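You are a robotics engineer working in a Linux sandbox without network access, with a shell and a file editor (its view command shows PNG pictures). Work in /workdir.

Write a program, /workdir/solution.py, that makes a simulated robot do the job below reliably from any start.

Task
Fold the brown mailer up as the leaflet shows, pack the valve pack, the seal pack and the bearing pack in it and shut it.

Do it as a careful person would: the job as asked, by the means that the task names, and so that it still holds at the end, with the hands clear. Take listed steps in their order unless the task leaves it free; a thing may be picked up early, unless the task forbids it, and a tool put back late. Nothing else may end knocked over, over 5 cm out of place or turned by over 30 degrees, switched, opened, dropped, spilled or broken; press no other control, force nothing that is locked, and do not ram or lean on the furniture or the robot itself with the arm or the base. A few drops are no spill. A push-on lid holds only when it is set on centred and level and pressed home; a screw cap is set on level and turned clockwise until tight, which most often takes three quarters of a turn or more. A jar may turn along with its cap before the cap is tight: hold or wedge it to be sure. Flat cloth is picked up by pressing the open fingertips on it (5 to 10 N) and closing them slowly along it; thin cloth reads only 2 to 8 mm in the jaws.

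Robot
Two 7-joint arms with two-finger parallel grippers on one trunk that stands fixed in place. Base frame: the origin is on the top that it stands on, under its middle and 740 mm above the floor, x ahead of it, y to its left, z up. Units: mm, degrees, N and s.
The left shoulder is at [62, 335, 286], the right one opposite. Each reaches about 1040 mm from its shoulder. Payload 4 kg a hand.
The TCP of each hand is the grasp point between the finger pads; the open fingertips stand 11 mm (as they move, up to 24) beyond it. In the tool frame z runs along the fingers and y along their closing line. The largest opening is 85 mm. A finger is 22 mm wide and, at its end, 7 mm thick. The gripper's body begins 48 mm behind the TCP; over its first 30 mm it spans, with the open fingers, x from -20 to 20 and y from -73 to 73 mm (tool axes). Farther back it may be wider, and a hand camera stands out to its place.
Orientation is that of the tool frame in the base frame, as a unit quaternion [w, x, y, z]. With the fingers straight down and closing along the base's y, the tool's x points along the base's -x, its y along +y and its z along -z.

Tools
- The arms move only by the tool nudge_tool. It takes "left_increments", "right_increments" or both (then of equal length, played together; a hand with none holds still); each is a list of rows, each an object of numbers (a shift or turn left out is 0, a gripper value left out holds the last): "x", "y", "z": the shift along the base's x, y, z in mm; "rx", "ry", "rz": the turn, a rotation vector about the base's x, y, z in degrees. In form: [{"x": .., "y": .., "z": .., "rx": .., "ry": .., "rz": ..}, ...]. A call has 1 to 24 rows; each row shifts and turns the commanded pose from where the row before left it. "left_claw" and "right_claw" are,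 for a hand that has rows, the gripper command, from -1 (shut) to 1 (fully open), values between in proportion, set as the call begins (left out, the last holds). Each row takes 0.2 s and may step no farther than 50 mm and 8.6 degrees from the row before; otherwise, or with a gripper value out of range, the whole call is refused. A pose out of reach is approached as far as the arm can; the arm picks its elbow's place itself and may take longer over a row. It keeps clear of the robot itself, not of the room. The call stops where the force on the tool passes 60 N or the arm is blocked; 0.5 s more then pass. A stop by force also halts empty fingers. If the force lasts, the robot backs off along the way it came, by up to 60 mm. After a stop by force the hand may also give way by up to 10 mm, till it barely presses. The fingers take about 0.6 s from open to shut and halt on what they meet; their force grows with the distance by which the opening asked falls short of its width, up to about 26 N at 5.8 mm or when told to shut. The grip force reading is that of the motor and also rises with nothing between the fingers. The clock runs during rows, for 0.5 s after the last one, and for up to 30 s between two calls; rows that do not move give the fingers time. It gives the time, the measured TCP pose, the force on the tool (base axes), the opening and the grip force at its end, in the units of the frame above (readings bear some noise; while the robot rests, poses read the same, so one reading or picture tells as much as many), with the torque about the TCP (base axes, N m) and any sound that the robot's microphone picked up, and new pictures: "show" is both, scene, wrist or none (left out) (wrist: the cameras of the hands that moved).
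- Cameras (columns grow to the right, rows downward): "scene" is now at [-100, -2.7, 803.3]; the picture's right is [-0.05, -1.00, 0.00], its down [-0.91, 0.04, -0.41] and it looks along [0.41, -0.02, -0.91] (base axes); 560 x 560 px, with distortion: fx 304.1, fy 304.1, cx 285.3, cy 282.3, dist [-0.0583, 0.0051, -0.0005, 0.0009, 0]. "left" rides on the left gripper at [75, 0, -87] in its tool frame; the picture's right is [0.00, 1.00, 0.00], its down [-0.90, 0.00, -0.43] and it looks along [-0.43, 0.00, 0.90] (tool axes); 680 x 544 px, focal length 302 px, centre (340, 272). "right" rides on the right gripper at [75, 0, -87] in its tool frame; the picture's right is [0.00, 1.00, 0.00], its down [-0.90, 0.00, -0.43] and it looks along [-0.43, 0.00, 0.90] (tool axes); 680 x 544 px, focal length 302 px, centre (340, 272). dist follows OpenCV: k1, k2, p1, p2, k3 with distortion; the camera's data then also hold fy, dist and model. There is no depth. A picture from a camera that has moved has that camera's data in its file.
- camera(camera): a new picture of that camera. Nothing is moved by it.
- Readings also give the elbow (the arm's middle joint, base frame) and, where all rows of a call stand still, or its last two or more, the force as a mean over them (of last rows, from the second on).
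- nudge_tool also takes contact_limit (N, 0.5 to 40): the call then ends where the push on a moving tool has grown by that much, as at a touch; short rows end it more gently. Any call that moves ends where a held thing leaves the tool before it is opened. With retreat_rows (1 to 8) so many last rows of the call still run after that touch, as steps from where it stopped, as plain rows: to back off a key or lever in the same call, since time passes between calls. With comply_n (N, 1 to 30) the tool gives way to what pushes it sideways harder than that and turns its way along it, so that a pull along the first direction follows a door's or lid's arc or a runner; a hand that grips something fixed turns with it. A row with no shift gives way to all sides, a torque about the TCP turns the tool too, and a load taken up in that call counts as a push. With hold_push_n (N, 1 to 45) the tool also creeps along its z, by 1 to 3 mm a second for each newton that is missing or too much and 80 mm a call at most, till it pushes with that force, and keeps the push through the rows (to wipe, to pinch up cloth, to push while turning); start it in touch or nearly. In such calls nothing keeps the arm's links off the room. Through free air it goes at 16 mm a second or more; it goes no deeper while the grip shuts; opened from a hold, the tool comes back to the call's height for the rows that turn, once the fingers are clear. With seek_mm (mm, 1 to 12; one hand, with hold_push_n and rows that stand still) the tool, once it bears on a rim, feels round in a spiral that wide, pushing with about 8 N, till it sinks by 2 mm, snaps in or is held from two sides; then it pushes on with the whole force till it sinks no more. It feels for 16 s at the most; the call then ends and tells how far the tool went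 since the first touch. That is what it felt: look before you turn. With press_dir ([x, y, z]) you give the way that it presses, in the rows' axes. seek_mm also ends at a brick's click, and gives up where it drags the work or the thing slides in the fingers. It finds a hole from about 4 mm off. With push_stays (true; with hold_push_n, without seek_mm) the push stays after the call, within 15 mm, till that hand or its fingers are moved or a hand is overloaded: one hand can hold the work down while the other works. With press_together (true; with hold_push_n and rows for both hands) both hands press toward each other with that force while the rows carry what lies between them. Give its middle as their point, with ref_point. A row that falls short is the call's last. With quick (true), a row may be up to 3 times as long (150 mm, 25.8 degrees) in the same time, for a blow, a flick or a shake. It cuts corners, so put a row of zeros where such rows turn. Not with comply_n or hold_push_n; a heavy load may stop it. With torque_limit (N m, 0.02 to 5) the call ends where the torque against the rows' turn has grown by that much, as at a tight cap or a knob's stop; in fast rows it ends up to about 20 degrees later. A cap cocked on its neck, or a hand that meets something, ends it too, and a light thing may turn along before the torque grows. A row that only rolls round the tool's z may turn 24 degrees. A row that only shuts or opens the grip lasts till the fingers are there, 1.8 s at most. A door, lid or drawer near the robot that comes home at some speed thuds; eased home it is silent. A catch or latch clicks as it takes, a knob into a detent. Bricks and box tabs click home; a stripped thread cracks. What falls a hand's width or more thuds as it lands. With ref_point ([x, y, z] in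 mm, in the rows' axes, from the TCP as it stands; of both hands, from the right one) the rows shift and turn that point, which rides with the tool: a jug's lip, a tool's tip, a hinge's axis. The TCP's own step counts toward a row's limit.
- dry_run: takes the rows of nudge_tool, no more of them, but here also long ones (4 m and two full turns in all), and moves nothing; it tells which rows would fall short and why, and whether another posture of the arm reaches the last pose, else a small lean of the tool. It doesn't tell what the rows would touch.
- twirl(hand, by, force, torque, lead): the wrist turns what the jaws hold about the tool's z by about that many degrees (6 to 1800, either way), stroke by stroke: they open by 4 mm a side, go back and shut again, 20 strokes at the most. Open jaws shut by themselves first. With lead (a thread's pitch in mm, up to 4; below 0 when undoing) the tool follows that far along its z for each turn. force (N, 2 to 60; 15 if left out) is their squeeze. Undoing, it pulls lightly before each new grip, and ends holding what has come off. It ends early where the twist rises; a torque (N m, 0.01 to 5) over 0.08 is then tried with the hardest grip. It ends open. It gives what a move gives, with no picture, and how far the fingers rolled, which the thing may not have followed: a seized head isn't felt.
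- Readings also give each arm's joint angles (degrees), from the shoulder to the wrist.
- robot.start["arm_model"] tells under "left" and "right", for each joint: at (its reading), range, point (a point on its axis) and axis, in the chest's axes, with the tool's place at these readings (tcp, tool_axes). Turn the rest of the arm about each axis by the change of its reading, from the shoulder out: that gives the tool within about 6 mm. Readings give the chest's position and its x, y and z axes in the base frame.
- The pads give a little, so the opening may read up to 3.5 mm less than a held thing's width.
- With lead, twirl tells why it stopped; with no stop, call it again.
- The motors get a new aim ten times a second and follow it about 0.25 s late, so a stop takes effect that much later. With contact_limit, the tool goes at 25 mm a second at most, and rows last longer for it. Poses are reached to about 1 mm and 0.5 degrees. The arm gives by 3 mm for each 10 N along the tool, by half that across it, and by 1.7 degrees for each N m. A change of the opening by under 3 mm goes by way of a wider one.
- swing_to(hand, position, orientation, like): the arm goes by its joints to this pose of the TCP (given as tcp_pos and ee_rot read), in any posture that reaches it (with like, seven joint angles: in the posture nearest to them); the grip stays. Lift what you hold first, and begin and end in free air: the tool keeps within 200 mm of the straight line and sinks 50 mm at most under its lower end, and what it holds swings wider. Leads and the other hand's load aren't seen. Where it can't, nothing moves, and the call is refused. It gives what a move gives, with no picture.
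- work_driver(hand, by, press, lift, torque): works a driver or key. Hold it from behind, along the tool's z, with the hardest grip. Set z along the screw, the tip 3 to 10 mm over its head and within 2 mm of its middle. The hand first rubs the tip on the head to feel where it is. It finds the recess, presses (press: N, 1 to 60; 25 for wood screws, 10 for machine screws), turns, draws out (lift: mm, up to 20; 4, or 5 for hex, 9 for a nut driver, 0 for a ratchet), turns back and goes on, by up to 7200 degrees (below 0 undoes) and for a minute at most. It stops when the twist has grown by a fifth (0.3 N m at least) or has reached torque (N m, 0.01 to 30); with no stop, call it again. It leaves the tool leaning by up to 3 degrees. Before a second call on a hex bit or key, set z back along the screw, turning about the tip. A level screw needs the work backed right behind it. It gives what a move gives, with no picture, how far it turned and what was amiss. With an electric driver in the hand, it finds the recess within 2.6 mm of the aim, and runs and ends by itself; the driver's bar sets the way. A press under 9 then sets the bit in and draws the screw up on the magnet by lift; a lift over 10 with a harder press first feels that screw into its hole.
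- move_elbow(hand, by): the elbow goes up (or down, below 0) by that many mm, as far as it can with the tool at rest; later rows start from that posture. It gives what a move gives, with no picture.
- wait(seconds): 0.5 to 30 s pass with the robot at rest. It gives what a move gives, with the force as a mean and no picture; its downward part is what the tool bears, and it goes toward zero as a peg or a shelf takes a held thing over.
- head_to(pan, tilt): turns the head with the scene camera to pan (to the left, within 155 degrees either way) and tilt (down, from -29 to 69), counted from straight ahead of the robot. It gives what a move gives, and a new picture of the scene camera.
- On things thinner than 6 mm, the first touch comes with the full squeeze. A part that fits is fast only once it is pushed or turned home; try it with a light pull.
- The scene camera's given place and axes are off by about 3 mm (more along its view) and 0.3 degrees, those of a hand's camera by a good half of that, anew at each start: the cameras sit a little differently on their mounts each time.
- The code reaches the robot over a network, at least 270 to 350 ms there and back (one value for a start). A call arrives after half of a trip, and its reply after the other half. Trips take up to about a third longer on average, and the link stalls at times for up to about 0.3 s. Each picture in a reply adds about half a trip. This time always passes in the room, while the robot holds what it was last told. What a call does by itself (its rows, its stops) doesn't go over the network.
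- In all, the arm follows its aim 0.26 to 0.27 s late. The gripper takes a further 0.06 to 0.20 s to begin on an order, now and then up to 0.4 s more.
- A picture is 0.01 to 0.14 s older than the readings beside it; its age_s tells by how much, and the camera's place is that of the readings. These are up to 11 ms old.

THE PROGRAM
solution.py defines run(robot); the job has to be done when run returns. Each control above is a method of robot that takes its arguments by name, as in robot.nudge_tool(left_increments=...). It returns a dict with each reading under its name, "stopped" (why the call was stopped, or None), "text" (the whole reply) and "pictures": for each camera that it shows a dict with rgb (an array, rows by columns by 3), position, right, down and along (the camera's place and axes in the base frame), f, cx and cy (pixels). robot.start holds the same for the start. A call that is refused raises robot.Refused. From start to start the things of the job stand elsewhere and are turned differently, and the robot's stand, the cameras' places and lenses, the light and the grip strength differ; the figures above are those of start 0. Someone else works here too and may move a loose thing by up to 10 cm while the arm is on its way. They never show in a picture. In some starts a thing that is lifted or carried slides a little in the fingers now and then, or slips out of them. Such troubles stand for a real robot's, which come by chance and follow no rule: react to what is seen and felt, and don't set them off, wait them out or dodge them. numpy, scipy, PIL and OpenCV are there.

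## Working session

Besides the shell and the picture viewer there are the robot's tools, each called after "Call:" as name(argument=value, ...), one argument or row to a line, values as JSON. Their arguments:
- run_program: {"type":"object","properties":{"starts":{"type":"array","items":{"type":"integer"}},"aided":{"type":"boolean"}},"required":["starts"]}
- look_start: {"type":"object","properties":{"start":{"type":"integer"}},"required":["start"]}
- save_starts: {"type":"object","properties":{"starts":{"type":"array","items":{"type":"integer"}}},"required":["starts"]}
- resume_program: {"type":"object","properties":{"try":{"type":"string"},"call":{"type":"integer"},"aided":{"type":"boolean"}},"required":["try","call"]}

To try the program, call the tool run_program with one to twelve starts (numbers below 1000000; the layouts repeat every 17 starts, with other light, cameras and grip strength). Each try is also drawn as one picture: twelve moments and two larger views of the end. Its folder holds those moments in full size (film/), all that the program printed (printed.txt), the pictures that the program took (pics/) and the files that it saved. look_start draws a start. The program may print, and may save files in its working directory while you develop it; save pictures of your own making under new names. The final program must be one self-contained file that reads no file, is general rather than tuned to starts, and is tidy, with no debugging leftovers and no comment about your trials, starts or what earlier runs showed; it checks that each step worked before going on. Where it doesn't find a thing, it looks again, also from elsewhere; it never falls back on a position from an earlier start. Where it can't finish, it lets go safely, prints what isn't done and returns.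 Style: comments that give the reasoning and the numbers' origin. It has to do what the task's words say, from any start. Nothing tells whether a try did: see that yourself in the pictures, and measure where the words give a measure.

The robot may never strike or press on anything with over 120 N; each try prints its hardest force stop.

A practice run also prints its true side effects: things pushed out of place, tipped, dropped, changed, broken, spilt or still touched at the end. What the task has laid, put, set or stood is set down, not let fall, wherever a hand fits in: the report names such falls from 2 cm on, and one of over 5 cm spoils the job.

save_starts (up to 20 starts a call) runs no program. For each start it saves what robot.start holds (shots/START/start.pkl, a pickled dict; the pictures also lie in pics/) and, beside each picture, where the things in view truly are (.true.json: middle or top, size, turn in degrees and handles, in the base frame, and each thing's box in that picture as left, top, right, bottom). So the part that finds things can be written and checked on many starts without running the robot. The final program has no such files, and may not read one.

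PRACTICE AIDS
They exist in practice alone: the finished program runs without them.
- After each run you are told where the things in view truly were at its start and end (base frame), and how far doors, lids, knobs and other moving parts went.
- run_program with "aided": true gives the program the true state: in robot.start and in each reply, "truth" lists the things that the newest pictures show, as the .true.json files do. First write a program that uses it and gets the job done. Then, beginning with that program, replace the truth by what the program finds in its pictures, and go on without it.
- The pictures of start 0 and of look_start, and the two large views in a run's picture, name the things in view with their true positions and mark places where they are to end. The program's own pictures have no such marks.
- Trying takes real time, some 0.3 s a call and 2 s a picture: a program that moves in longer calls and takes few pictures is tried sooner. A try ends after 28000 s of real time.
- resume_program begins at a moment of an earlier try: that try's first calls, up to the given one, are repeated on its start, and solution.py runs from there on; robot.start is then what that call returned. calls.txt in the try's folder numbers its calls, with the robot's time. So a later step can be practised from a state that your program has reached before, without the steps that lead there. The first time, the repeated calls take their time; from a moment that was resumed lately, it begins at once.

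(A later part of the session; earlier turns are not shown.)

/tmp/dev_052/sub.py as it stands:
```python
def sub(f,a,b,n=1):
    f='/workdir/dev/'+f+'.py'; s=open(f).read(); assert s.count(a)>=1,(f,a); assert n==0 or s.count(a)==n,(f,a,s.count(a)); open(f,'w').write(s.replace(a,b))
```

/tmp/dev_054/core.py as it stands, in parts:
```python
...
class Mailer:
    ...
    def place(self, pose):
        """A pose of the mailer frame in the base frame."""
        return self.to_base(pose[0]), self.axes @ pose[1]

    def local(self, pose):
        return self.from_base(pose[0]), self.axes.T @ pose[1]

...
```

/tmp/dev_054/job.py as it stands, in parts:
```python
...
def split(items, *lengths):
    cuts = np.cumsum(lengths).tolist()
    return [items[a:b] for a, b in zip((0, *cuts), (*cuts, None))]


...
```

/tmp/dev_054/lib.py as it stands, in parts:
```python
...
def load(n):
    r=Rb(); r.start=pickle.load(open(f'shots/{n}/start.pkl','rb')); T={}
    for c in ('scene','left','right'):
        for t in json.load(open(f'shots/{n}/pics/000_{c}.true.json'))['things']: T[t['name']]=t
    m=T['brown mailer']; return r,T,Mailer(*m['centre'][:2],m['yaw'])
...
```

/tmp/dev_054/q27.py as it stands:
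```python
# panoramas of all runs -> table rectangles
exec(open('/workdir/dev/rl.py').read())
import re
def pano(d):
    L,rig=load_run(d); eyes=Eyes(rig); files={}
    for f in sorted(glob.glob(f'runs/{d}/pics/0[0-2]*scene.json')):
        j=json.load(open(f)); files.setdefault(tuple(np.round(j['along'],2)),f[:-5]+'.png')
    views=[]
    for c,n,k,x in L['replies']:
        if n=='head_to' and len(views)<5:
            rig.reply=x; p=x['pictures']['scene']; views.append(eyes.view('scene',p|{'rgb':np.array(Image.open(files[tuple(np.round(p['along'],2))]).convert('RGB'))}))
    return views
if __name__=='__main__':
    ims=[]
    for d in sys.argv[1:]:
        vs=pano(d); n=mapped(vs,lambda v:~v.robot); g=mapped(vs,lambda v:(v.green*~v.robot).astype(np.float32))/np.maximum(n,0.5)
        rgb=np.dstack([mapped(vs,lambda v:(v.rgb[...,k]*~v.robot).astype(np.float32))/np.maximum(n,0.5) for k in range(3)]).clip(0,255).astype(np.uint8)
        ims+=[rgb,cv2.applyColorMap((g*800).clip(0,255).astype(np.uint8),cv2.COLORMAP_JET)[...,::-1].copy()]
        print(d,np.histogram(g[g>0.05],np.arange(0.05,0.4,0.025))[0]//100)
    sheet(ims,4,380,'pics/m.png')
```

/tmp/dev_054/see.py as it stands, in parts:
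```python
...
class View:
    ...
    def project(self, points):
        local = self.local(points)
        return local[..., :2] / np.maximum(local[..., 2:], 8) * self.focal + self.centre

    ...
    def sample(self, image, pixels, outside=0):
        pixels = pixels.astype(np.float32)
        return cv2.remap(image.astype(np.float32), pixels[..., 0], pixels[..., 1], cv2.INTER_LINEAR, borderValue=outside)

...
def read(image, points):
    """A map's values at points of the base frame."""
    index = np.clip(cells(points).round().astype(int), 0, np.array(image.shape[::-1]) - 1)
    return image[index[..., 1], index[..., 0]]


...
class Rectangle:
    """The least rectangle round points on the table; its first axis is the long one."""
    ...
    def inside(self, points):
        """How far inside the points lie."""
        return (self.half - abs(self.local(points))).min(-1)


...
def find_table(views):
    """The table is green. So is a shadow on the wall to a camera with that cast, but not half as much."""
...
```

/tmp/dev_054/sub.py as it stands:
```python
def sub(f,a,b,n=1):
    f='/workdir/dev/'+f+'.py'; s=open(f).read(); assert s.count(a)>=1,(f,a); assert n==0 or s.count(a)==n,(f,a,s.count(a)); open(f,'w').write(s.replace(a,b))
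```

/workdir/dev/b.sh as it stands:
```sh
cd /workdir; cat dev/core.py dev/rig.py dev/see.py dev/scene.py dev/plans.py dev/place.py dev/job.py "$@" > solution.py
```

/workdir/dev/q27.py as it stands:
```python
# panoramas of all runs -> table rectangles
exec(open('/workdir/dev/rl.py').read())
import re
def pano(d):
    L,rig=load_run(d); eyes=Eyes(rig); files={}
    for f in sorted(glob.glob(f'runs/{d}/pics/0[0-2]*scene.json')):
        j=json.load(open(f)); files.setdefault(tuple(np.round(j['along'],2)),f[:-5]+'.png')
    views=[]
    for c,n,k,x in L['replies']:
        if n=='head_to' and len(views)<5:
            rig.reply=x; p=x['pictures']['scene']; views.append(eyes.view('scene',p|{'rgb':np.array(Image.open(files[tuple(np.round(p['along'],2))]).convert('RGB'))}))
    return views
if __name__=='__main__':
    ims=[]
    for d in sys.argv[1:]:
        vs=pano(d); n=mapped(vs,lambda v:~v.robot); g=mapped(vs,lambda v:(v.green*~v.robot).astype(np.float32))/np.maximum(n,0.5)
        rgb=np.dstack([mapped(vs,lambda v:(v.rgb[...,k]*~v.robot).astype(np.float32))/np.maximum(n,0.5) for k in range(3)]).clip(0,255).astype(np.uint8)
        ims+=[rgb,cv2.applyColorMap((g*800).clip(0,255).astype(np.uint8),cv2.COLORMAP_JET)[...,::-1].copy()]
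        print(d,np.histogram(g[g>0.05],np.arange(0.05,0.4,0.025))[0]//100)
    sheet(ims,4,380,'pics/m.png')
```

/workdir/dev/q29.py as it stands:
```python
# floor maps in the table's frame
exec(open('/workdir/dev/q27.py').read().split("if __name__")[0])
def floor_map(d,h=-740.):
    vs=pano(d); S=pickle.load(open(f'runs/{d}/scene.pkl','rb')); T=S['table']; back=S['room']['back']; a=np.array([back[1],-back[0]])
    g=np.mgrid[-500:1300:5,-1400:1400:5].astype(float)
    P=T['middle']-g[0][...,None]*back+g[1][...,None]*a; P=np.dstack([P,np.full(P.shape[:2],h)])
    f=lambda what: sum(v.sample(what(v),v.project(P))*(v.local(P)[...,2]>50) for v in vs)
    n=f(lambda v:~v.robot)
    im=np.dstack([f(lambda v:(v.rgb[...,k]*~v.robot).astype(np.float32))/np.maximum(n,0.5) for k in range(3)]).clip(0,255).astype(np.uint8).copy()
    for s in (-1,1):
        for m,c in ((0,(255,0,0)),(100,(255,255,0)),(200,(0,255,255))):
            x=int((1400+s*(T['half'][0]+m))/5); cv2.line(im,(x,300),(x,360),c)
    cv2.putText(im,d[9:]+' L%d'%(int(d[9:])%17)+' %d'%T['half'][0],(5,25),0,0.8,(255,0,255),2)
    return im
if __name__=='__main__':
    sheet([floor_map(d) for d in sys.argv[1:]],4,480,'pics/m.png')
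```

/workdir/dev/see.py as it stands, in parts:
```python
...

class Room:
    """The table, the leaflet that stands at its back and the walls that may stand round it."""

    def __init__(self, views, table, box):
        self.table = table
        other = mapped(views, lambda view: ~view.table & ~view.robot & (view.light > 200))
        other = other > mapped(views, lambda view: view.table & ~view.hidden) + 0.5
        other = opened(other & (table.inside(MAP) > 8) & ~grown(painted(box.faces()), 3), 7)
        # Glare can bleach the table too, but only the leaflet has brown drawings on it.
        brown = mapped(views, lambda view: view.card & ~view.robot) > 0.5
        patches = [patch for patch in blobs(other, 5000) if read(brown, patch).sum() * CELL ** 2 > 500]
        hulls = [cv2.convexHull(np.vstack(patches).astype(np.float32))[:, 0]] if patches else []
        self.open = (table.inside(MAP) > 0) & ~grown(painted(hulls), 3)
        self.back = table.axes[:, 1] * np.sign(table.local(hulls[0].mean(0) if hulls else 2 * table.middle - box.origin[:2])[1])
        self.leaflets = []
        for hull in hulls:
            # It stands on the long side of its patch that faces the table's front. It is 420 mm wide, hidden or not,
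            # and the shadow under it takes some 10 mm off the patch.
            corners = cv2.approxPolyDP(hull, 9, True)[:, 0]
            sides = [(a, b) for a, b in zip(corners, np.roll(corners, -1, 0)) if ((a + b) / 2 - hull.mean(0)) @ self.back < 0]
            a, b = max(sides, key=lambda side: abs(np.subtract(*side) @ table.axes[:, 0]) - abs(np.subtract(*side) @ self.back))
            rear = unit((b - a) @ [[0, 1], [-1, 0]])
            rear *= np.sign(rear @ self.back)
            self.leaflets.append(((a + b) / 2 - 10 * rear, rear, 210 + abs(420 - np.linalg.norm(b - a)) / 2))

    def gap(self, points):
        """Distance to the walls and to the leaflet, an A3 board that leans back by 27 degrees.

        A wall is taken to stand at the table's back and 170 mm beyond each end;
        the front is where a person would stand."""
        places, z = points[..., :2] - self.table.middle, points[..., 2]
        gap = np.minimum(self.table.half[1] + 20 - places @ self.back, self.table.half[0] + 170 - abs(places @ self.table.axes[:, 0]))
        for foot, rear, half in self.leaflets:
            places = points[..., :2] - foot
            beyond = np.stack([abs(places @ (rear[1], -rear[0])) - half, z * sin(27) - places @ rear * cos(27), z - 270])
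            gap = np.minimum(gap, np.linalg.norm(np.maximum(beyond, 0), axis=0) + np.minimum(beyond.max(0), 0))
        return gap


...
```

```bash
cd /workdir; ls runs | tail -40 | tr '\n' ' '; cat dev/rl.py; cat dev/mock.py | head -120; cat dev/mk.sh; cat dev/mkreh.py; ls data
```

```text
050_start5 050_start6 050_start9 051_start4 052_start0 052_start10 052_start11 052_start12 052_start13 052_start14 052_start15 052_start2 052_start5 052_start6 052_start7 052_start8 053_start34 053_start36 053_start38 053_start39 053_start41 053_start42 053_start44 053_start45 053_start46 053_start47 053_start48 053_start49 054_start52 054_start54 054_start56 054_start57 054_start58 054_start59 054_start60 054_start61 054_start63 054_start64 054_start65 054_start66 exec(open('/workdir/dev/lib2.py').read())
def load_run(d):
    L=pickle.load(open(f'runs/{d}/log.pkl','rb')); r=Rb(); r.start=L['start']; return L,Rig(r)
def texts(L,*calls):
    for c,n,k,x in L['replies']:
        if c in calls: print(c,n,{a:(len(b) if isinstance(b,list) else b) for a,b in k.items()},x['stopped'],'\n',x['text'][:420])
def views_of(d,L,rig,call):
    """the three views of the look that began after this call"""
    lk=[l for l in L['looks'] if l['call']==call][0]; eyes=Eyes(rig); eyes.mounts,eyes.doubt,eyes.levels=lk['mounts'],lk['doubt'],dict(lk['levels'])
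    files={}
    for f in sorted(glob.glob(f'runs/{d}/pics/*.json')):
        if not f.endswith('true.json'): j=json.load(open(f)); files.setdefault((tuple(np.round(j['position'],1)),j.get('age_s')),[]).append(f[:-5]+'.png')
    views=[]
    for c,n,k,x in L['replies']:
        if call<c<=call+3:
            if n=='head_to': rig.reply=x
            for cam,p in x['pictures'].items():
                f=files[tuple(np.round(p['position'],1)),p.get('age_s')]; f=min(f,key=lambda q: abs(int(os.path.basename(q).split('_')[0])-c-8))
                views.append(eyes.view(cam,p|{'rgb':np.array(Image.open(f).convert('RGB'))}))
    return lk,eyes,views
def overlay(views,boxes,name='pics/m.png',w=620,mask=False):
    ims=[]
    for v in views:
        im=v.rgb.copy()
        if mask:
            bad=(v.silhouette(boxes[0])>0)&~v.hidden&~v.card; im[bad]=(255,0,255); im[v.hidden]//=2
        for b,col in zip(boxes,((255,255,0),(0,255,255))):
            for f in b.faces()[::2]: cv2.polylines(im,[np.clip(v.project(f),-5000,5000).round().astype(np.int32)],True,col)
        ims.append(cv2.resize(im,(680,544)) if v.camera!='scene' else cv2.resize(im[120:440,80:480],(680,544)))
    sheet(ims,3,w,name)
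def load_snap(d,call):
    L,rig=load_run(d); s=L['snaps'][call]; S=pickle.load(open(f'runs/{d}/scene.pkl','rb')); sc=Scene(rig); vars(rig).update(s['rig']); rig.reply=s['reply']
    sc.room=Room.__new__(Room); vars(sc.room).update(S['room']); sc.room.table=Rectangle.__new__(Rectangle); vars(sc.room.table).update(S['table']); rig.obstacles.append(sc.room.gap)
    sc.box=Mailer(*s['box']); sc.doubts=s['doubts']; sc.packs={n:Pack(*p) for n,p in s['packs'].items()}
    return L,rig,sc,Chooser(rig,sc.room)
# offline stand-in for the robot: kinematics only; vision is stubbed
import os, pickle, json, numpy as np
from scipy.spatial.transform import Rotation
os.chdir('/workdir')
class Mock:
    class Refused(Exception): pass
    def __init__(s,n,ns):
        s.ns=ns; s.start=pickle.load(open(f'/workdir/shots/{n}/start.pkl','rb')); s.t=0; s.calls=0
        s.d=pickle.load(open(f'data/scene{n}.pkl','rb')); s.start|=s.d['reply']; s.start.pop('truth',None)
        s.arms={h:ns['Arm'](s.start,h) for h in ('left','right')}
        s.P={}; s.w={'left':85,'right':85}
        for h in s.arms:
            w,x,y,z=s.start[h+'_ee_rot']; s.P[h]=(np.array(s.start[h+'_tcp_pos']),Rotation.from_quat([x,y,z,w]).as_matrix())
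    def reply(s,stopped=None):
        r=dict(s.start); r['stopped']=stopped; r['text']='click click'; r['time_s']=s.t; s.calls+=1; r['pictures']={}
        for h,(p,R) in s.P.items():
            x,y,z,w=Rotation.from_matrix(R).as_quat(); r[h+'_tcp_pos']=list(p); r[h+'_ee_rot']=[w,x,y,z]; r[h+'_gripper_width']=max(s.w[h],3)
            r[h+'_joint angles']=list(s.arms[h].joints(s.P[h])); r[h+'_elbow']=s.arms[h].elbow(s.arms[h].joints(s.P[h]))
        return r
    def nudge_tool(s,**k):
        n=0; worst={}
        for h in s.P:
            if h+'_claw' in k: s.w[h]=(k[h+'_claw']+1)*42.5
            n=max(n,len(k.get(h+'_increments',[])))
        assert 1<=n<=24
        stop=None
        if k.get('contact_limit',9)<4: n=max(1,int(n*(.6 if n<10 else .93))); stop='touch'
        for i in range(n):
            B={}
            for h in s.P:
                if h+'_increments' in k:
                    r=k[h+'_increments'][i]; d=np.array([r.get(a,0) for a in ('x','y','z','rx','ry','rz')])
                    assert np.linalg.norm(d[:3])<=50 and np.linalg.norm(d[3:])<=8.6
                    s.P[h]=(s.P[h][0]+d[:3],Rotation.from_rotvec(d[3:],degrees=True).as_matrix()@s.P[h][1])
                j=s.arms[h].joints(s.P[h])
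                sl=s.arms[h].slack(j)
                if sl<0: worst[h]=min(worst.get(h,(99,)),(round(sl),str(j.round())))
                B[h]=s.arms[h].balls(s.P[h],j,s.w[h])
                g=(s.ns['post_gap'](B[h][6:,:3])-B[h][6:,3]).min()
                if g<0: worst[h+' post']=min(worst.get(h+' post',(99,)),(round(g),))
            g=s.ns['ball_gap'](*B.values())
            if g<0: worst['arms']=min(worst.get('arms',(99,)),(round(g),))
        s.t+=n*.2+.9
        if worst: s.ns['say']('!! MOCK call',s.calls,worst,brief=True)
        return s.reply(stop)
    def move_elbow(s,**k): return s.reply()
    def wait(s,seconds): s.t+=seconds; return s.reply()
def build(n,log):
    src=''.join(open(f'dev/{f}.py').read() for f in 'core rig see scene plans place job'.split())
    ns={'MOCK':True,'LOG':log,'TAIL':99}; exec(compile(src,'solution.py','exec'),ns); m=Mock(n,ns); S=ns['Scene']; d=m.d
    def survey(sc):
        sc.room=ns['Room'].__new__(ns['Room']); vars(sc.room).update(d['room']); sc.room.table=ns['Rectangle'].__new__(ns['Rectangle']); vars(sc.room.table).update(d['table'])
        sc.box=ns['Mailer'](*d['box']); sc.packs={k:ns['Pack'](*p) for k,p in d['packs'].items()}; sc.rig.obstacles.append(sc.room.gap); sc.park()
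    def look(sc): m.t+=2.5; return sc.box
    def search(sc,name,last=None): m.t+=2.5; return last
    S.survey,S.look,S.search=survey,look,search
    R=ns['Rig']; w=R.width; J=ns['Job']; c=J.reach_over; held=[0]
    def reach_over(j,name,t): r=c(j,name,t); held[0]=r[1].jaws[0]; return r
    J.reach_over=reach_over; R.width=lambda r,h: held[0] if h in r.gripping and held[0] else w(r,h); cy=J.carry
    def carry(j,*a):
        try: return cy(j,*a)
        finally: held[0]=0
    J.carry=carry
    bite=[np.zeros(3)]; R.force=lambda r,h: np.array([0,0,34.]) if h in r.pressing else bite[0]; R.commanded=lambda r,h: r.pose(h)
    def brace(r,h,n,against): bite[0]=-against/.45
    R.brace=brace; pr=J.prise
    def prise(j,p):
        pr(j,p); bite[0]=np.zeros(3)
    J.prise=prise
    def press_home(j,h,p): j.rig.stroke(h,[p]*2,0); j.clicks=2; return True
    J.press_home=press_home
    if os.path.exists('data/reh.pkl') and not os.environ.get('FRESH'):
        ns['rehearsal']=lambda:[(ns['Mailer'](0,0,0,f),ns['Step']([ns['Plan'](*p) for p in s[0]],[ns['Plan'](*p) for p in s[1]],g)) for f,s,g in pickle.load(open('data/reh.pkl','rb'))]
    exec(compile(open('dev/dbg.py').read(),'dbg.py','exec'),ns)
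    return ns,m
if __name__=='__main__':
    import sys
    os.makedirs('mock',exist_ok=True)
    for n in sys.argv[1:]:
        ns,m=build(int(n),f'mock/{n}.txt'); print('start',n,end=': '); ns['run'](m)
cd /workdir; export OMP_NUM_THREADS=1 OPENBLAS_NUM_THREADS=1
echo "$@" | tr ' ' '\n' | xargs -P2 -I{} sh -c 'timeout 500 python3 -u dev/mock.py {} > mock/{}.out 2>&1'
for n in "$@"; do cat mock/$n.out; done | sed 's/fold_ear_be+ fold_ear_fe+ fold_ear_be- fold_ear_fe-/EARS/; s/prise_i+ bend_outer_lifting_1 prise_i- bend_outer_lifting_-1/SIDES/; s/fold_wing_1 fold_wing_-1 bend_tuck_folding/FLAPS/; s/overfold EARS SIDES roll_1 roll_-1/BOX/; s/_spare_places/-sp/g; s/_berths/-IN/g; s/carry_//g; s/prise_front haul drag tip_floor drag/WALLS/' | cut -c1-500
exec(open('/workdir/dev/lib2.py').read())
t=time.time(); R=[(b.folds,([tuple(p) for p in s.plans],[tuple(p) for p in s.holds]),s.folds) for b,s in rehearsal()]
pickle.dump(R,open('data/reh.pkl','wb')); print([(len(r[1][0]),len(r[1][1])) for r in R],time.time()-t)
reh.pkl
scene0.pkl
scene1.pkl
scene10.pkl
scene11.pkl
scene12.pkl
scene13.pkl
scene14.pkl
scene15.pkl
scene16.pkl
scene2.pkl
scene3.pkl
scene4.pkl
scene5.pkl
scene6.pkl
scene7.pkl
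scene8.pkl
scene9.pkl
```

```bash
cd /workdir; python3 dev/q29.py $(ls runs | grep '^054' | head -12) 2>&1 | tail -3
```

```text
(no output)
```

View /workdir/pics/m.png

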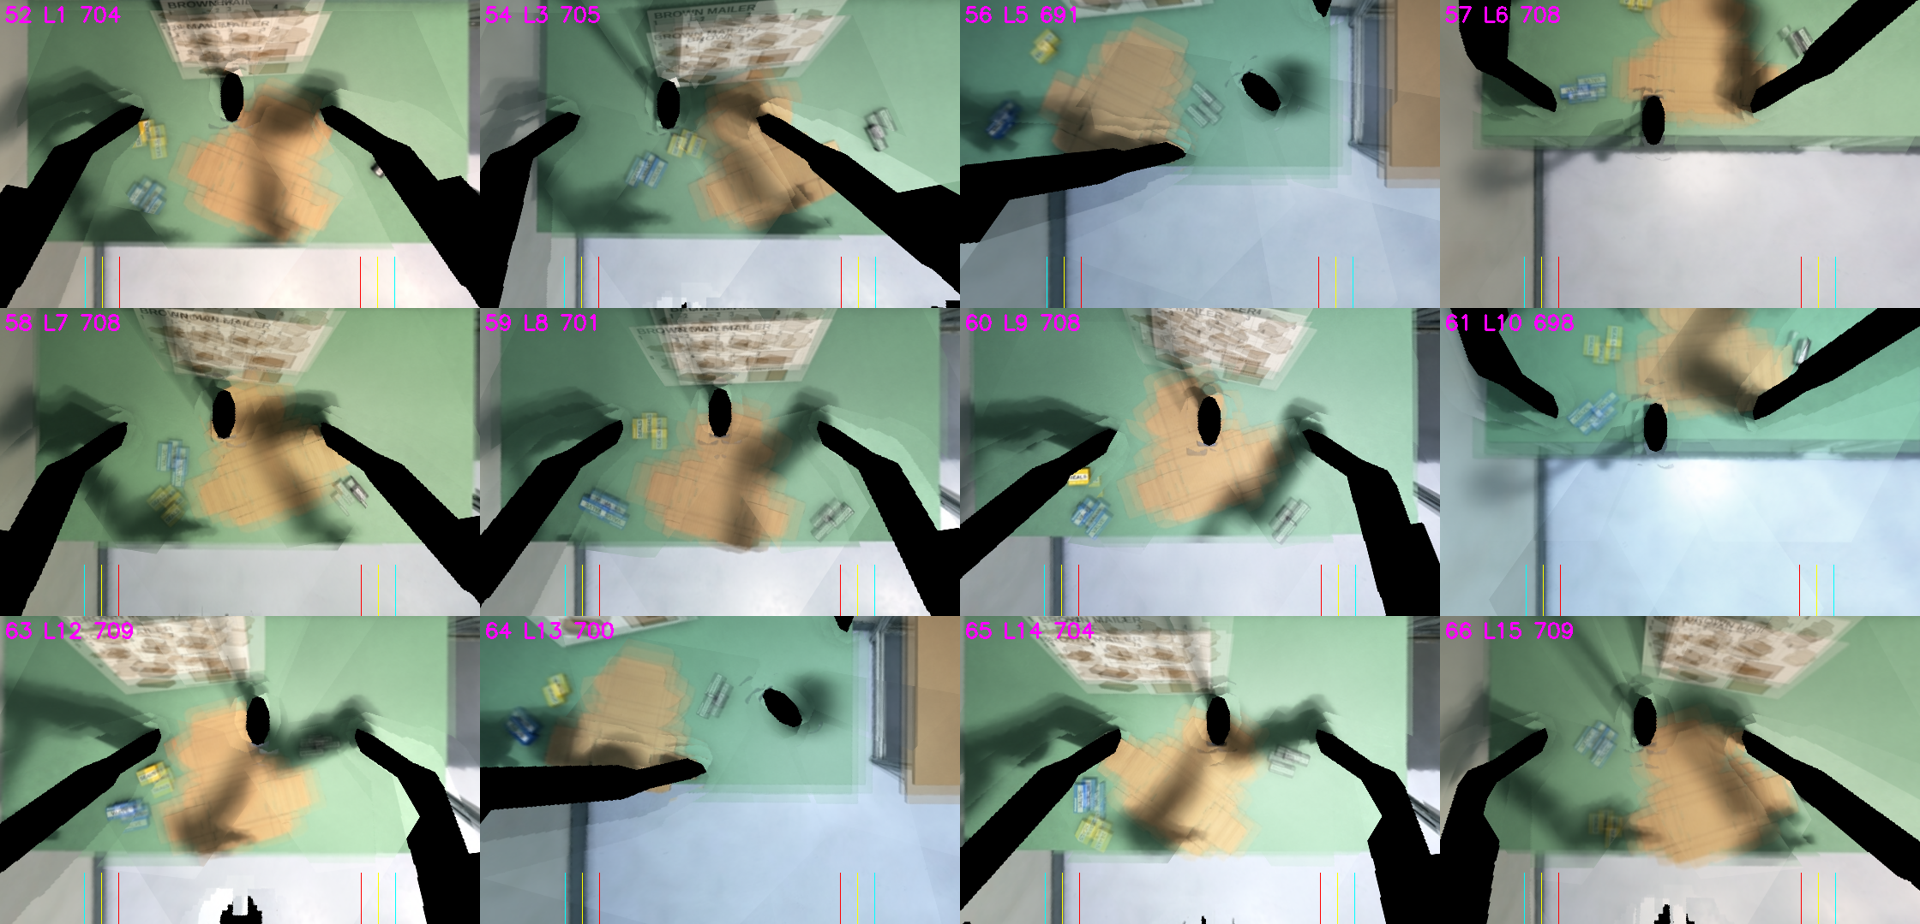

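```bash
cd /workdir; cat > /tmp/e1.py <<'EOF'
exec(open('dev/sub.py').read())
sub('see','''class Room:
    """The table, the leaflet that stands at its back and the walls that may stand round it."""
''','''def wall_beyond(views, table, back, end):
    """How far beyond this end of the table a wall stands, by where the floor, 740 mm down, meets its darker skirting.

    Where the floor is not seen, a wall is taken to stand close by."""
    out, ahead = np.arange(-150, 301, 5), np.arange(450, 1200, 25)
    places = table.middle + (table.half[0] + out[:, None, None]) * end - ahead[:, None] * back
    points, light, count = np.dstack([places, np.full(places.shape[:2], -740)]), 0, 0
    for view in views:
        sight = view.place + (points - view.place) * view.place[2] / (view.place[2] + 740)
        seen = (view.sample(~view.robot, view.project(points)) > 0.99) & (table.inside(sight) < -30) & (view.local(points)[..., 2] > 0)
        light, count = light + seen * view.sample(view.light, view.project(points)), count + seen
    light = np.ma.masked_where(count == 0, light / np.maximum(count, 1))
    # Shadows fade in gradually; the skirting is a quarter darker than the floor 40 mm before it.
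    drop = np.ma.median(light[8:] / light[:-8], 1)[out[8:] > 0].filled(0) < 0.8
    return float(np.clip(out[out > 0][np.argmax([*drop[:-1], True])], 80, 300))


class Room:
    """The table, the leaflet that stands at its back and the walls that may stand round it."""
''')
sub('see','''        self.leaflets = []
''','''        ends = [s * table.axes[:, 0] for s in (1, -1)]
        self.walls = [(self.back, table.half[1] + 20), *((end, table.half[0] + wall_beyond(views, table, self.back, end)) for end in ends)]
        self.leaflets = []
''')
sub('see','''        A wall is taken to stand at the table's back and 170 mm beyond each end;
        the front is where a person would stand."""
        places, z = points[..., :2] - self.table.middle, points[..., 2]
        gap = np.minimum(self.table.half[1] + 20 - places @ self.back, self.table.half[0] + 170 - abs(places @ self.table.axes[:, 0]))
''','''        A wall is taken to stand at the table's back; the front is where a person would stand."""
        places, z = points[..., :2] - self.table.middle, points[..., 2]
        gap = np.min([far - places @ way for way, far in self.walls], 0)
''')
EOF
python3 /tmp/e1.py; cat dev/lib2.py; cat > dev/q32.py <<'EOF'
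exec(open('/workdir/dev/q27.py').read().split("if __name__")[0])
for d in sys.argv[1:]:
    vs=pano(d); S=pickle.load(open(f'runs/{d}/scene.pkl','rb')); T=Rectangle.__new__(Rectangle); vars(T).update(S['table']); back=S['room']['back']; a=np.array([back[1],-back[0]])
    print(d,int(d[9:])%17,T.half.round(),[wall_beyond(vs,T,back,s*a) for s in (-1,1)])
EOF
python3 dev/q32.py $(ls runs | grep -E '^05[1-4]')
```

```text
import os; os.environ['PARTS']=os.environ.get('PARTS','core rig see scene plans place')
exec(open('/workdir/dev/lib.py').read())
def scene_data(n):
    f=glob.glob(f'data/scene{n}.pkl')
    return pickle.load(open(f[0],'rb'))
def load_scene(n,rig=None):
    d=scene_data(n); r,T,M=load(n); r.start|=d['reply']; rig=rig or Rig(r); sc=Scene(rig)
    sc.room=Room.__new__(Room); vars(sc.room).update(d['room']); sc.room.table=Rectangle.__new__(Rectangle); vars(sc.room.table).update(d['table'])
    sc.box=Mailer(*d['box']); sc.packs={k:Pack(*p) for k,p in d['packs'].items()}; rig.obstacles.append(sc.room.gap)
    return sc
def reh():
    return [(Mailer(0,0,0,f),Step([Plan(*p) for p in s[0]],[Plan(*p) for p in s[1]],g)) for f,s,g in pickle.load(open('data/reh.pkl','rb'))]
def picture(sc,boxes=(),name=None):
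    im=np.full(MAP.shape[:2]+(3,),255,np.uint8); im[sc.room.table.inside(MAP)>0]=(170,220,170); im[sc.room.gap(np.dstack([MAP,np.full(MAP.shape[:2],0)]))<0]=(90,90,255)
    im[sc.room.gap(np.dstack([MAP,np.full(MAP.shape[:2],300)]))<0]=(200,200,200)
    for k,b in enumerate([sc.box,*boxes]):
        for f in b.faces()[::2]: cv2.polylines(im,[cells(f).round().astype(np.int32)],True,[(150,80,0),(255,0,0),(0,0,0),(255,0,255)][min(k,3)])
    for p in sc.packs.values(): im[painted([cv2.convexHull(p.corners()[:,:2].astype(np.float32))[:,0]])>0]=(255,150,0)
    for p in ((10,0),(60,333),(60,-333)): cv2.circle(im,tuple(cells(np.array(p)).astype(int).tolist()),12,(0,0,0),-1)
    return im[110:460,90:570][::-1,::-1].copy()Traceback (most recent call last):
  File "/workdir/dev/q32.py", line 3, in <module>
    vs=pano(d); S=pickle.load(open(f'runs/{d}/scene.pkl','rb')); T=Rectangle.__new__(Rectangle); vars(T).update(S['table']); back=S['room']['back']; a=np.array([back[1],-back[0]])
  File "<string>", line 11, in pano
KeyError: (np.float64(0.49), np.float64(-0.0), np.float64(-0.87))
```

```bash
cd /workdir; cat > dev/q32.py <<'EOF'
exec(open('/workdir/dev/q27.py').read().split("if __name__")[0])
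for d in sys.argv[1:]:
    try: vs=pano(d)
    except Exception as e: print(d,'skip'); continue
    S=pickle.load(open(f'runs/{d}/scene.pkl','rb')); T=Rectangle.__new__(Rectangle); vars(T).update(S['table']); back=S['room']['back']; a=np.array([back[1],-back[0]])
    print(d,int(d[9:])%17,T.half.round(),[wall_beyond(vs,T,back,s*a) for s in (-1,1)])
EOF
python3 dev/q32.py $(ls runs | grep -E '^05[0-4]')
```

```text
050_start0 0 [736. 401.] [80.0, 300.0]
050_start1 1 [732. 406.] [80.0, 300.0]
050_start10 10 [702. 398.] [80.0, 300.0]
050_start12 12 [714. 406.] [80.0, 150.0]
050_start16 16 [701. 395.] [80.0, 300.0]
050_start3 3 [719. 402.] [80.0, 300.0]
050_start4 4 [717. 412.] [80.0, 300.0]
050_start5 5 [707. 401.] [80.0, 300.0]
050_start6 6 [706. 402.] [80.0, 300.0]
050_start9 9 [748. 406.] [80.0, 300.0]
051_start4 skip
052_start0 0 [736. 401.] [80.0, 300.0]
052_start10 10 [700. 398.] [80.0, 300.0]
052_start11 11 [702. 398.] [80.0, 300.0]
052_start12 12 [714. 406.] [80.0, 150.0]
052_start13 13 [704. 400.] [80.0, 300.0]
052_start14 14 [735. 407.] [80.0, 80.0]
052_start15 15 [703. 396.] [80.0, 300.0]
052_start2 2 [716. 411.] [80.0, 290.0]
052_start5 5 [707. 401.] [80.0, 300.0]
052_start6 6 [706. 402.] [80.0, 300.0]
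052_start7 7 [710. 400.] [80.0, 300.0]
052_start8 8 [712. 408.] [80.0, 300.0]
053_start34 0 [872. 414.] [300.0, 300.0]
053_start36 2 [709. 406.] [80.0, 300.0]
053_start38 4 [710. 402.] [80.0, 300.0]
053_start39 5 [715. 400.] [80.0, 300.0]
053_start41 7 [716. 406.] [80.0, 300.0]
053_start42 8 [720. 408.] [80.0, 300.0]
053_start44 10 [706. 398.] [80.0, 300.0]
053_start45 11 [698. 394.] [80.0, 300.0]
053_start46 12 [713. 405.] [80.0, 155.0]
053_start47 13 [703. 427.] [80.0, 300.0]
053_start48 14 [722. 406.] [80.0, 300.0]
053_start49 15 [817. 578.] [130.0, 300.0]
054_start52 1 [704. 398.] [85.0, 300.0]
054_start54 3 [705. 397.] [90.0, 300.0]
054_start56 5 [692. 389.] [85.0, 300.0]
054_start57 6 [709. 404.] [80.0, 300.0]
054_start58 7 [708. 400.] [80.0, 300.0]
054_start59 8 [701. 396.] [80.0, 300.0]
054_start60 9 [708. 402.] [80.0, 300.0]
054_start61 10 [698. 399.] [80.0, 300.0]
054_start63 12 [710. 404.] [80.0, 300.0]
054_start64 13 [700. 396.] [80.0, 300.0]
054_start65 14 [704. 400.] [85.0, 300.0]
054_start66 15 [709. 400.] [80.0, 300.0]
```

```bash
cd /workdir; cat > dev/q32.py <<'EOF'
exec(open('/workdir/dev/q27.py').read().split("if __name__")[0])
import inspect
src=open('dev/see.py').read(); src=src[src.index('def wall_beyond'):src.index('class Room')]
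exec(src.replace('wall_beyond','wb').replace("    return float(","    return out[8:],np.ma.median(light[8:] / light[:-8], 1),(~light.mask).sum(1) if light.mask.ndim else 0\n    return float("))
for d in sys.argv[1:]:
    try: vs=pano(d)
    except Exception as e: print(d,'skip'); continue
    S=pickle.load(open(f'runs/{d}/scene.pkl','rb')); T=find_table(vs); back=S['room']['back']; back=T.axes[:,1]*np.sign(T.axes[:,1]@back); a=np.array([back[1],-back[0]])
    print(d,int(d[9:])%17,T.half.round(),end=' ')
    for s in (-1,1):
        o,r,n=wb(vs,T,back,s*a); k=np.argmin(r.filled(1)); f=np.argmax(r.filled(1)<0.8); print('| min %.2f at %d, first %d, n %d'%(r[k],o[k]+T.half[0],o[f]+T.half[0],np.min(n)),end=' ')
    print()
EOF
python3 dev/q32.py 050_start12 052_start14 052_start2 053_start46 053_start34 053_start49 053_start47 050_start0 050_start16 052_start11 053_start38 $(ls runs | grep -E '^054'); python3 dev/q29.py 050_start12 052_start14 052_start2 053_start46
```

```text
050_start12 12 [709. 401.] | min 0.52 at 814, first 794, n 10 | min 1.00 at 849, first 599, n 0 
052_start14 14 [711. 402.] | min 0.52 at 816, first 791, n 10 | min 1.00 at 746, first 601, n 0 
052_start2 2 [708. 403.] | min 0.53 at 808, first 778, n 10 | min 0.99 at 818, first 598, n 0 
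053_start46 12 [705. 400.] | min 0.50 at 810, first 790, n 10 | min 0.96 at 730, first 595, n 0 
053_start34 0 [704. 400.] | min 0.58 at 798, first 768, n 11 | min 0.99 at 893, first 593, n 3 
053_start49 15 [706. 402.] | min 0.59 at 806, first 791, n 10 | min 1.00 at 1006, first 596, n 10 
053_start47 13 [692. 392.] | min 0.46 at 791, first 771, n 23 | min 0.99 at 926, first 581, n 26 
050_start0 0 [704. 396.] | min 0.55 at 809, first 789, n 11 | min 1.00 at 979, first 594, n 11 
050_start16 16 [698. 394.] | min 0.52 at 803, first 783, n 11 | min 1.00 at 743, first 588, n 11 
052_start11 11 [698. 396.] | min 0.51 at 792, first 772, n 9 | min 0.99 at 922, first 587, n 13 
053_start38 4 [705. 399.] | min 0.54 at 805, first 785, n 12 | min 0.99 at 910, first 595, n 12 
054_start52 1 [704. 399.] | min 0.55 at 798, first 778, n 9 | min 0.99 at 1003, first 593, n 9 
054_start54 3 [705. 397.] | min 0.64 at 810, first 795, n 11 | min 0.99 at 890, first 595, n 11 
054_start56 5 [692. 389.] | min 0.48 at 796, first 776, n 22 | min 1.00 at 971, first 581, n 27 
054_start57 6 [709. 404.] | min 0.55 at 813, first 788, n 0 | min 1.00 at 1008, first 598, n 0 
054_start58 7 [714. 402.] | min 0.56 at 784, first 759, n 10 | min 1.00 at 1014, first 604, n 10 
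054_start59 8 [701. 396.] | min 0.54 at 801, first 781, n 11 | min 0.99 at 1001, first 591, n 11 
054_start60 9 [708. 402.] | min 0.53 at 813, first 788, n 12 | min 0.99 at 823, first 598, n 5 
054_start61 10 [699. 400.] | min 0.58 at 803, first 778, n 0 | min 1.00 at 998, first 588, n 0 
054_start63 12 [712. 404.] | min 0.58 at 806, first 781, n 10 | min 1.00 at 766, first 601, n 9 
054_start64 13 [700. 396.] | min 0.54 at 800, first 770, n 23 | min 1.00 at 930, first 590, n 26 
054_start65 14 [706. 398.] | min 0.51 at 816, first 791, n 11 | min 0.99 at 826, first 596, n 10 
054_start66 15 [711. 400.] | min 0.60 at 806, first 786, n 11 | min 0.99 at 1011, first 601, n 11 
```

View /workdir/pics/m.png

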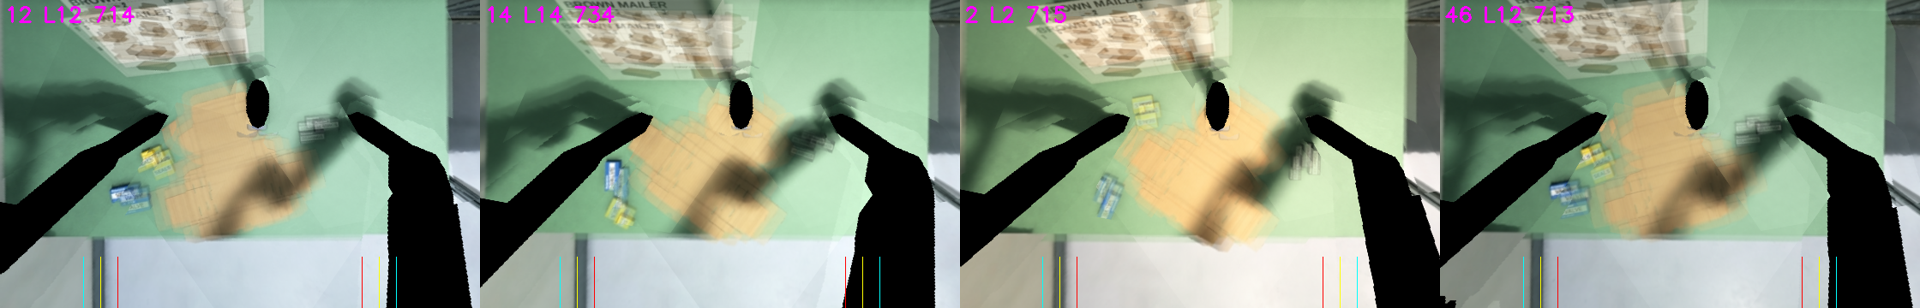

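```bash
cd /workdir; cat > /tmp/e2.py <<'EOF'
exec(open('dev/sub.py').read())
sub('see','''    Where the floor is not seen, a wall is taken to stand close by."""
    out, ahead = np.arange(-150, 301, 5), np.arange(450, 1200, 25)''','''    Where none shows, 170 mm are left for other furniture."""
    out, ahead = np.arange(-20, 181, 5), np.arange(450, 1500, 25)''')
sub('see','''    # Shadows fade in gradually; the skirting is a quarter darker than the floor 40 mm before it.
    drop = np.ma.median(light[8:] / light[:-8], 1)[out[8:] > 0].filled(0) < 0.8
    return float(np.clip(out[out > 0][np.argmax([*drop[:-1], True])], 80, 300))''','''    # Shadows fade in gradually; the skirting has half the light of the floor 40 mm before it.
    ratio = np.ma.median(light[8:] / light[:-8], 1).filled(1)
    return float(out[8 + ratio.argmin()] - 10 if ratio.min() < 0.8 else 170)''')
EOF
python3 /tmp/e2.py; cat > dev/q32.py <<'EOF'
exec(open('/workdir/dev/q27.py').read().split("if __name__")[0])
for d in sys.argv[1:]:
    try: vs=pano(d)
    except Exception as e: print(d,'skip'); continue
    S=pickle.load(open(f'runs/{d}/scene.pkl','rb')); T=find_table(vs); back=S['room']['back']; back=T.axes[:,1]*np.sign(T.axes[:,1]@back); a=np.array([back[1],-back[0]])
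    print(int(d[9:])%17,[round(T.half[0]+wall_beyond(vs,T,back,s*a)) for s in (-1,1)],end='; ')
EOF
python3 dev/q32.py $(ls runs | grep -E '^05[0-4]'); grep -n "scene.pkl" -B3 -A6 dev/dbg.py; python3 - <<'EOF'
import pickle
for n in range(17):
    d=pickle.load(open(f'/workdir/data/scene{n}.pkl','rb')); print(n,list(d['room']),d['table']['half'].round(),d['table']['middle'].round(),round(d['table']['yaw']))
EOF
```

```text
0 [799, 874]; 1 [792, 872]; 10 [783, 868]; 12 [804, 879]; 16 [793, 868]; 3 [806, 886]; 4 [812, 882]; 5 [796, 866]; 6 [789, 874]; 9 [796, 876]; 051_start4 skip
0 [804, 874]; 10 [783, 868]; 11 [793, 868]; 12 [804, 879]; 13 [790, 865]; 14 [806, 881]; 15 [783, 868]; 2 [798, 878]; 5 [790, 865]; 6 [789, 874]; 7 [796, 876]; 8 [793, 878]; 0 [789, 874]; 2 [780, 870]; 4 [795, 875]; 5 [781, 876]; 7 [805, 880]; 8 [798, 878]; 10 [794, 874]; 11 [791, 866]; 12 [800, 875]; 13 [782, 862]; 14 [808, 883]; 15 [796, 876]; 1 [789, 874]; 3 [800, 875]; 5 [787, 862]; 6 [804, 879]; 7 [774, 884]; 8 [791, 871]; 9 [803, 878]; 10 [794, 869]; 12 [797, 882]; 13 [790, 870]; 14 [806, 876]; 15 [801, 881]; 97-def _(old,s):
98-    old(s)
99-    for n in PACK_SIZES: say(' ',pack_line(s,n))
100:    if not MOCK: pickle.dump(dict(table=vars(s.room.table),room={k:v for k,v in vars(s.room).items() if k!='table'},box=(s.box.x,s.box.y,s.box.yaw),packs={n:tuple(p) for n,p in s.packs.items()},reply={k:v for k,v in s.rig.reply.items() if k!='pictures'}),open('scene.pkl','wb'))
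101-def action(name):
102-    @wrapm(Job,name)
103-    def _(old,s,*a):
104-        label=' '.join([name]+[getattr(x,'__name__',None) or (short(x) if isinstance(x,(str,tuple)) and name not in('drag','tip_floor') else str(x) if isinstance(x,int) else '') for x in a]).strip()
105-        if name=='tip_floor': say('  tip',round(a[0].score),a[0].hand,tilt_of(a[0].plan.poses[1]),'hold',tilt_of(a[0].hold.poses[-1]))
106-        say(label,now()); D.brief.append(label.replace(' pack','').replace(' ','_'))
--
123-    def _(old,s,*a):
124-        snap(s); return old(s,*a)
125-def restore(robot,folder,call):
126:    L=pickle.load(open(f'/workdir/runs/{folder}/log.pkl','rb')); d=L['snaps'][call]; S=pickle.load(open(f'/workdir/runs/{folder}/scene.pkl','rb')); pickle.dump(S,open('scene.pkl','wb'))
127-    robot.start=L['start']; D.calls=call
128-    j=Job(robot); sc,r=j.scene,j.rig; vars(r).update(d['rig']); r.reply=d['reply']; j.hold=d['hold'] and Plan(*d['hold']); j.taken=L['snaps']['taken']
129-    sc.room=Room.__new__(Room); vars(sc.room).update(S['room']); sc.room.table=Rectangle.__new__(Rectangle); vars(sc.room.table).update(S['table']); r.obstacles.append(lambda p: sc.room.gap(p))
130-    sc.box=sc.seen=Mailer(*d['box']); j.work=d.get('work') and Mailer(*d['work']); sc.doubts=d['doubts']; sc.packs={n:Pack(*p) for n,p in d['packs'].items()}; sc.eyes.mounts,sc.eyes.doubt,sc.eyes.levels=d['eyes']; j.chooser=Chooser(r,sc.room)
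131-    return j
132-def resumed(robot):
0 ['open', 'back', 'leaflets'] [710. 400.] [22. -3.] 90
1 ['open', 'back', 'leaflets'] [710. 400.] [76. 50.] 90
2 ['open', 'back', 'leaflets'] [708. 402.] [  25. -102.] 90
3 ['open', 'back', 'leaflets'] [706. 398.] [ 22. 300.] 90
4 ['open', 'back', 'leaflets'] [702. 396.] [-24.  50.] 90
5 ['open', 'back', 'leaflets'] [709. 398.] [410. 230.] 45
6 ['open', 'back', 'leaflets'] [712. 408.] [ 331. -154.] 90
7 ['open', 'back', 'leaflets'] [722. 406.] [16. 98.] 91
8 ['open', 'back', 'leaflets'] [712. 402.] [22.  0.] 90
9 ['open', 'back', 'leaflets'] [710. 400.] [-30. -29.] 90
10 ['open', 'back', 'leaflets'] [698. 398.] [ 322. -150.] 90
11 ['open', 'back', 'leaflets'] [700. 398.] [ -26. -248.] 90
12 ['open', 'back', 'leaflets'] [710. 400.] [ 26. -85.] 90
13 ['open', 'back', 'leaflets'] [705. 399.] [407. 223.] 44
14 ['open', 'back', 'leaflets'] [710. 400.] [  18. -137.] 90
15 ['open', 'back', 'leaflets'] [710. 400.] [ 14. 170.] 90
16 ['open', 'back', 'leaflets'] [710. 400.] [  10. -305.] 90
```

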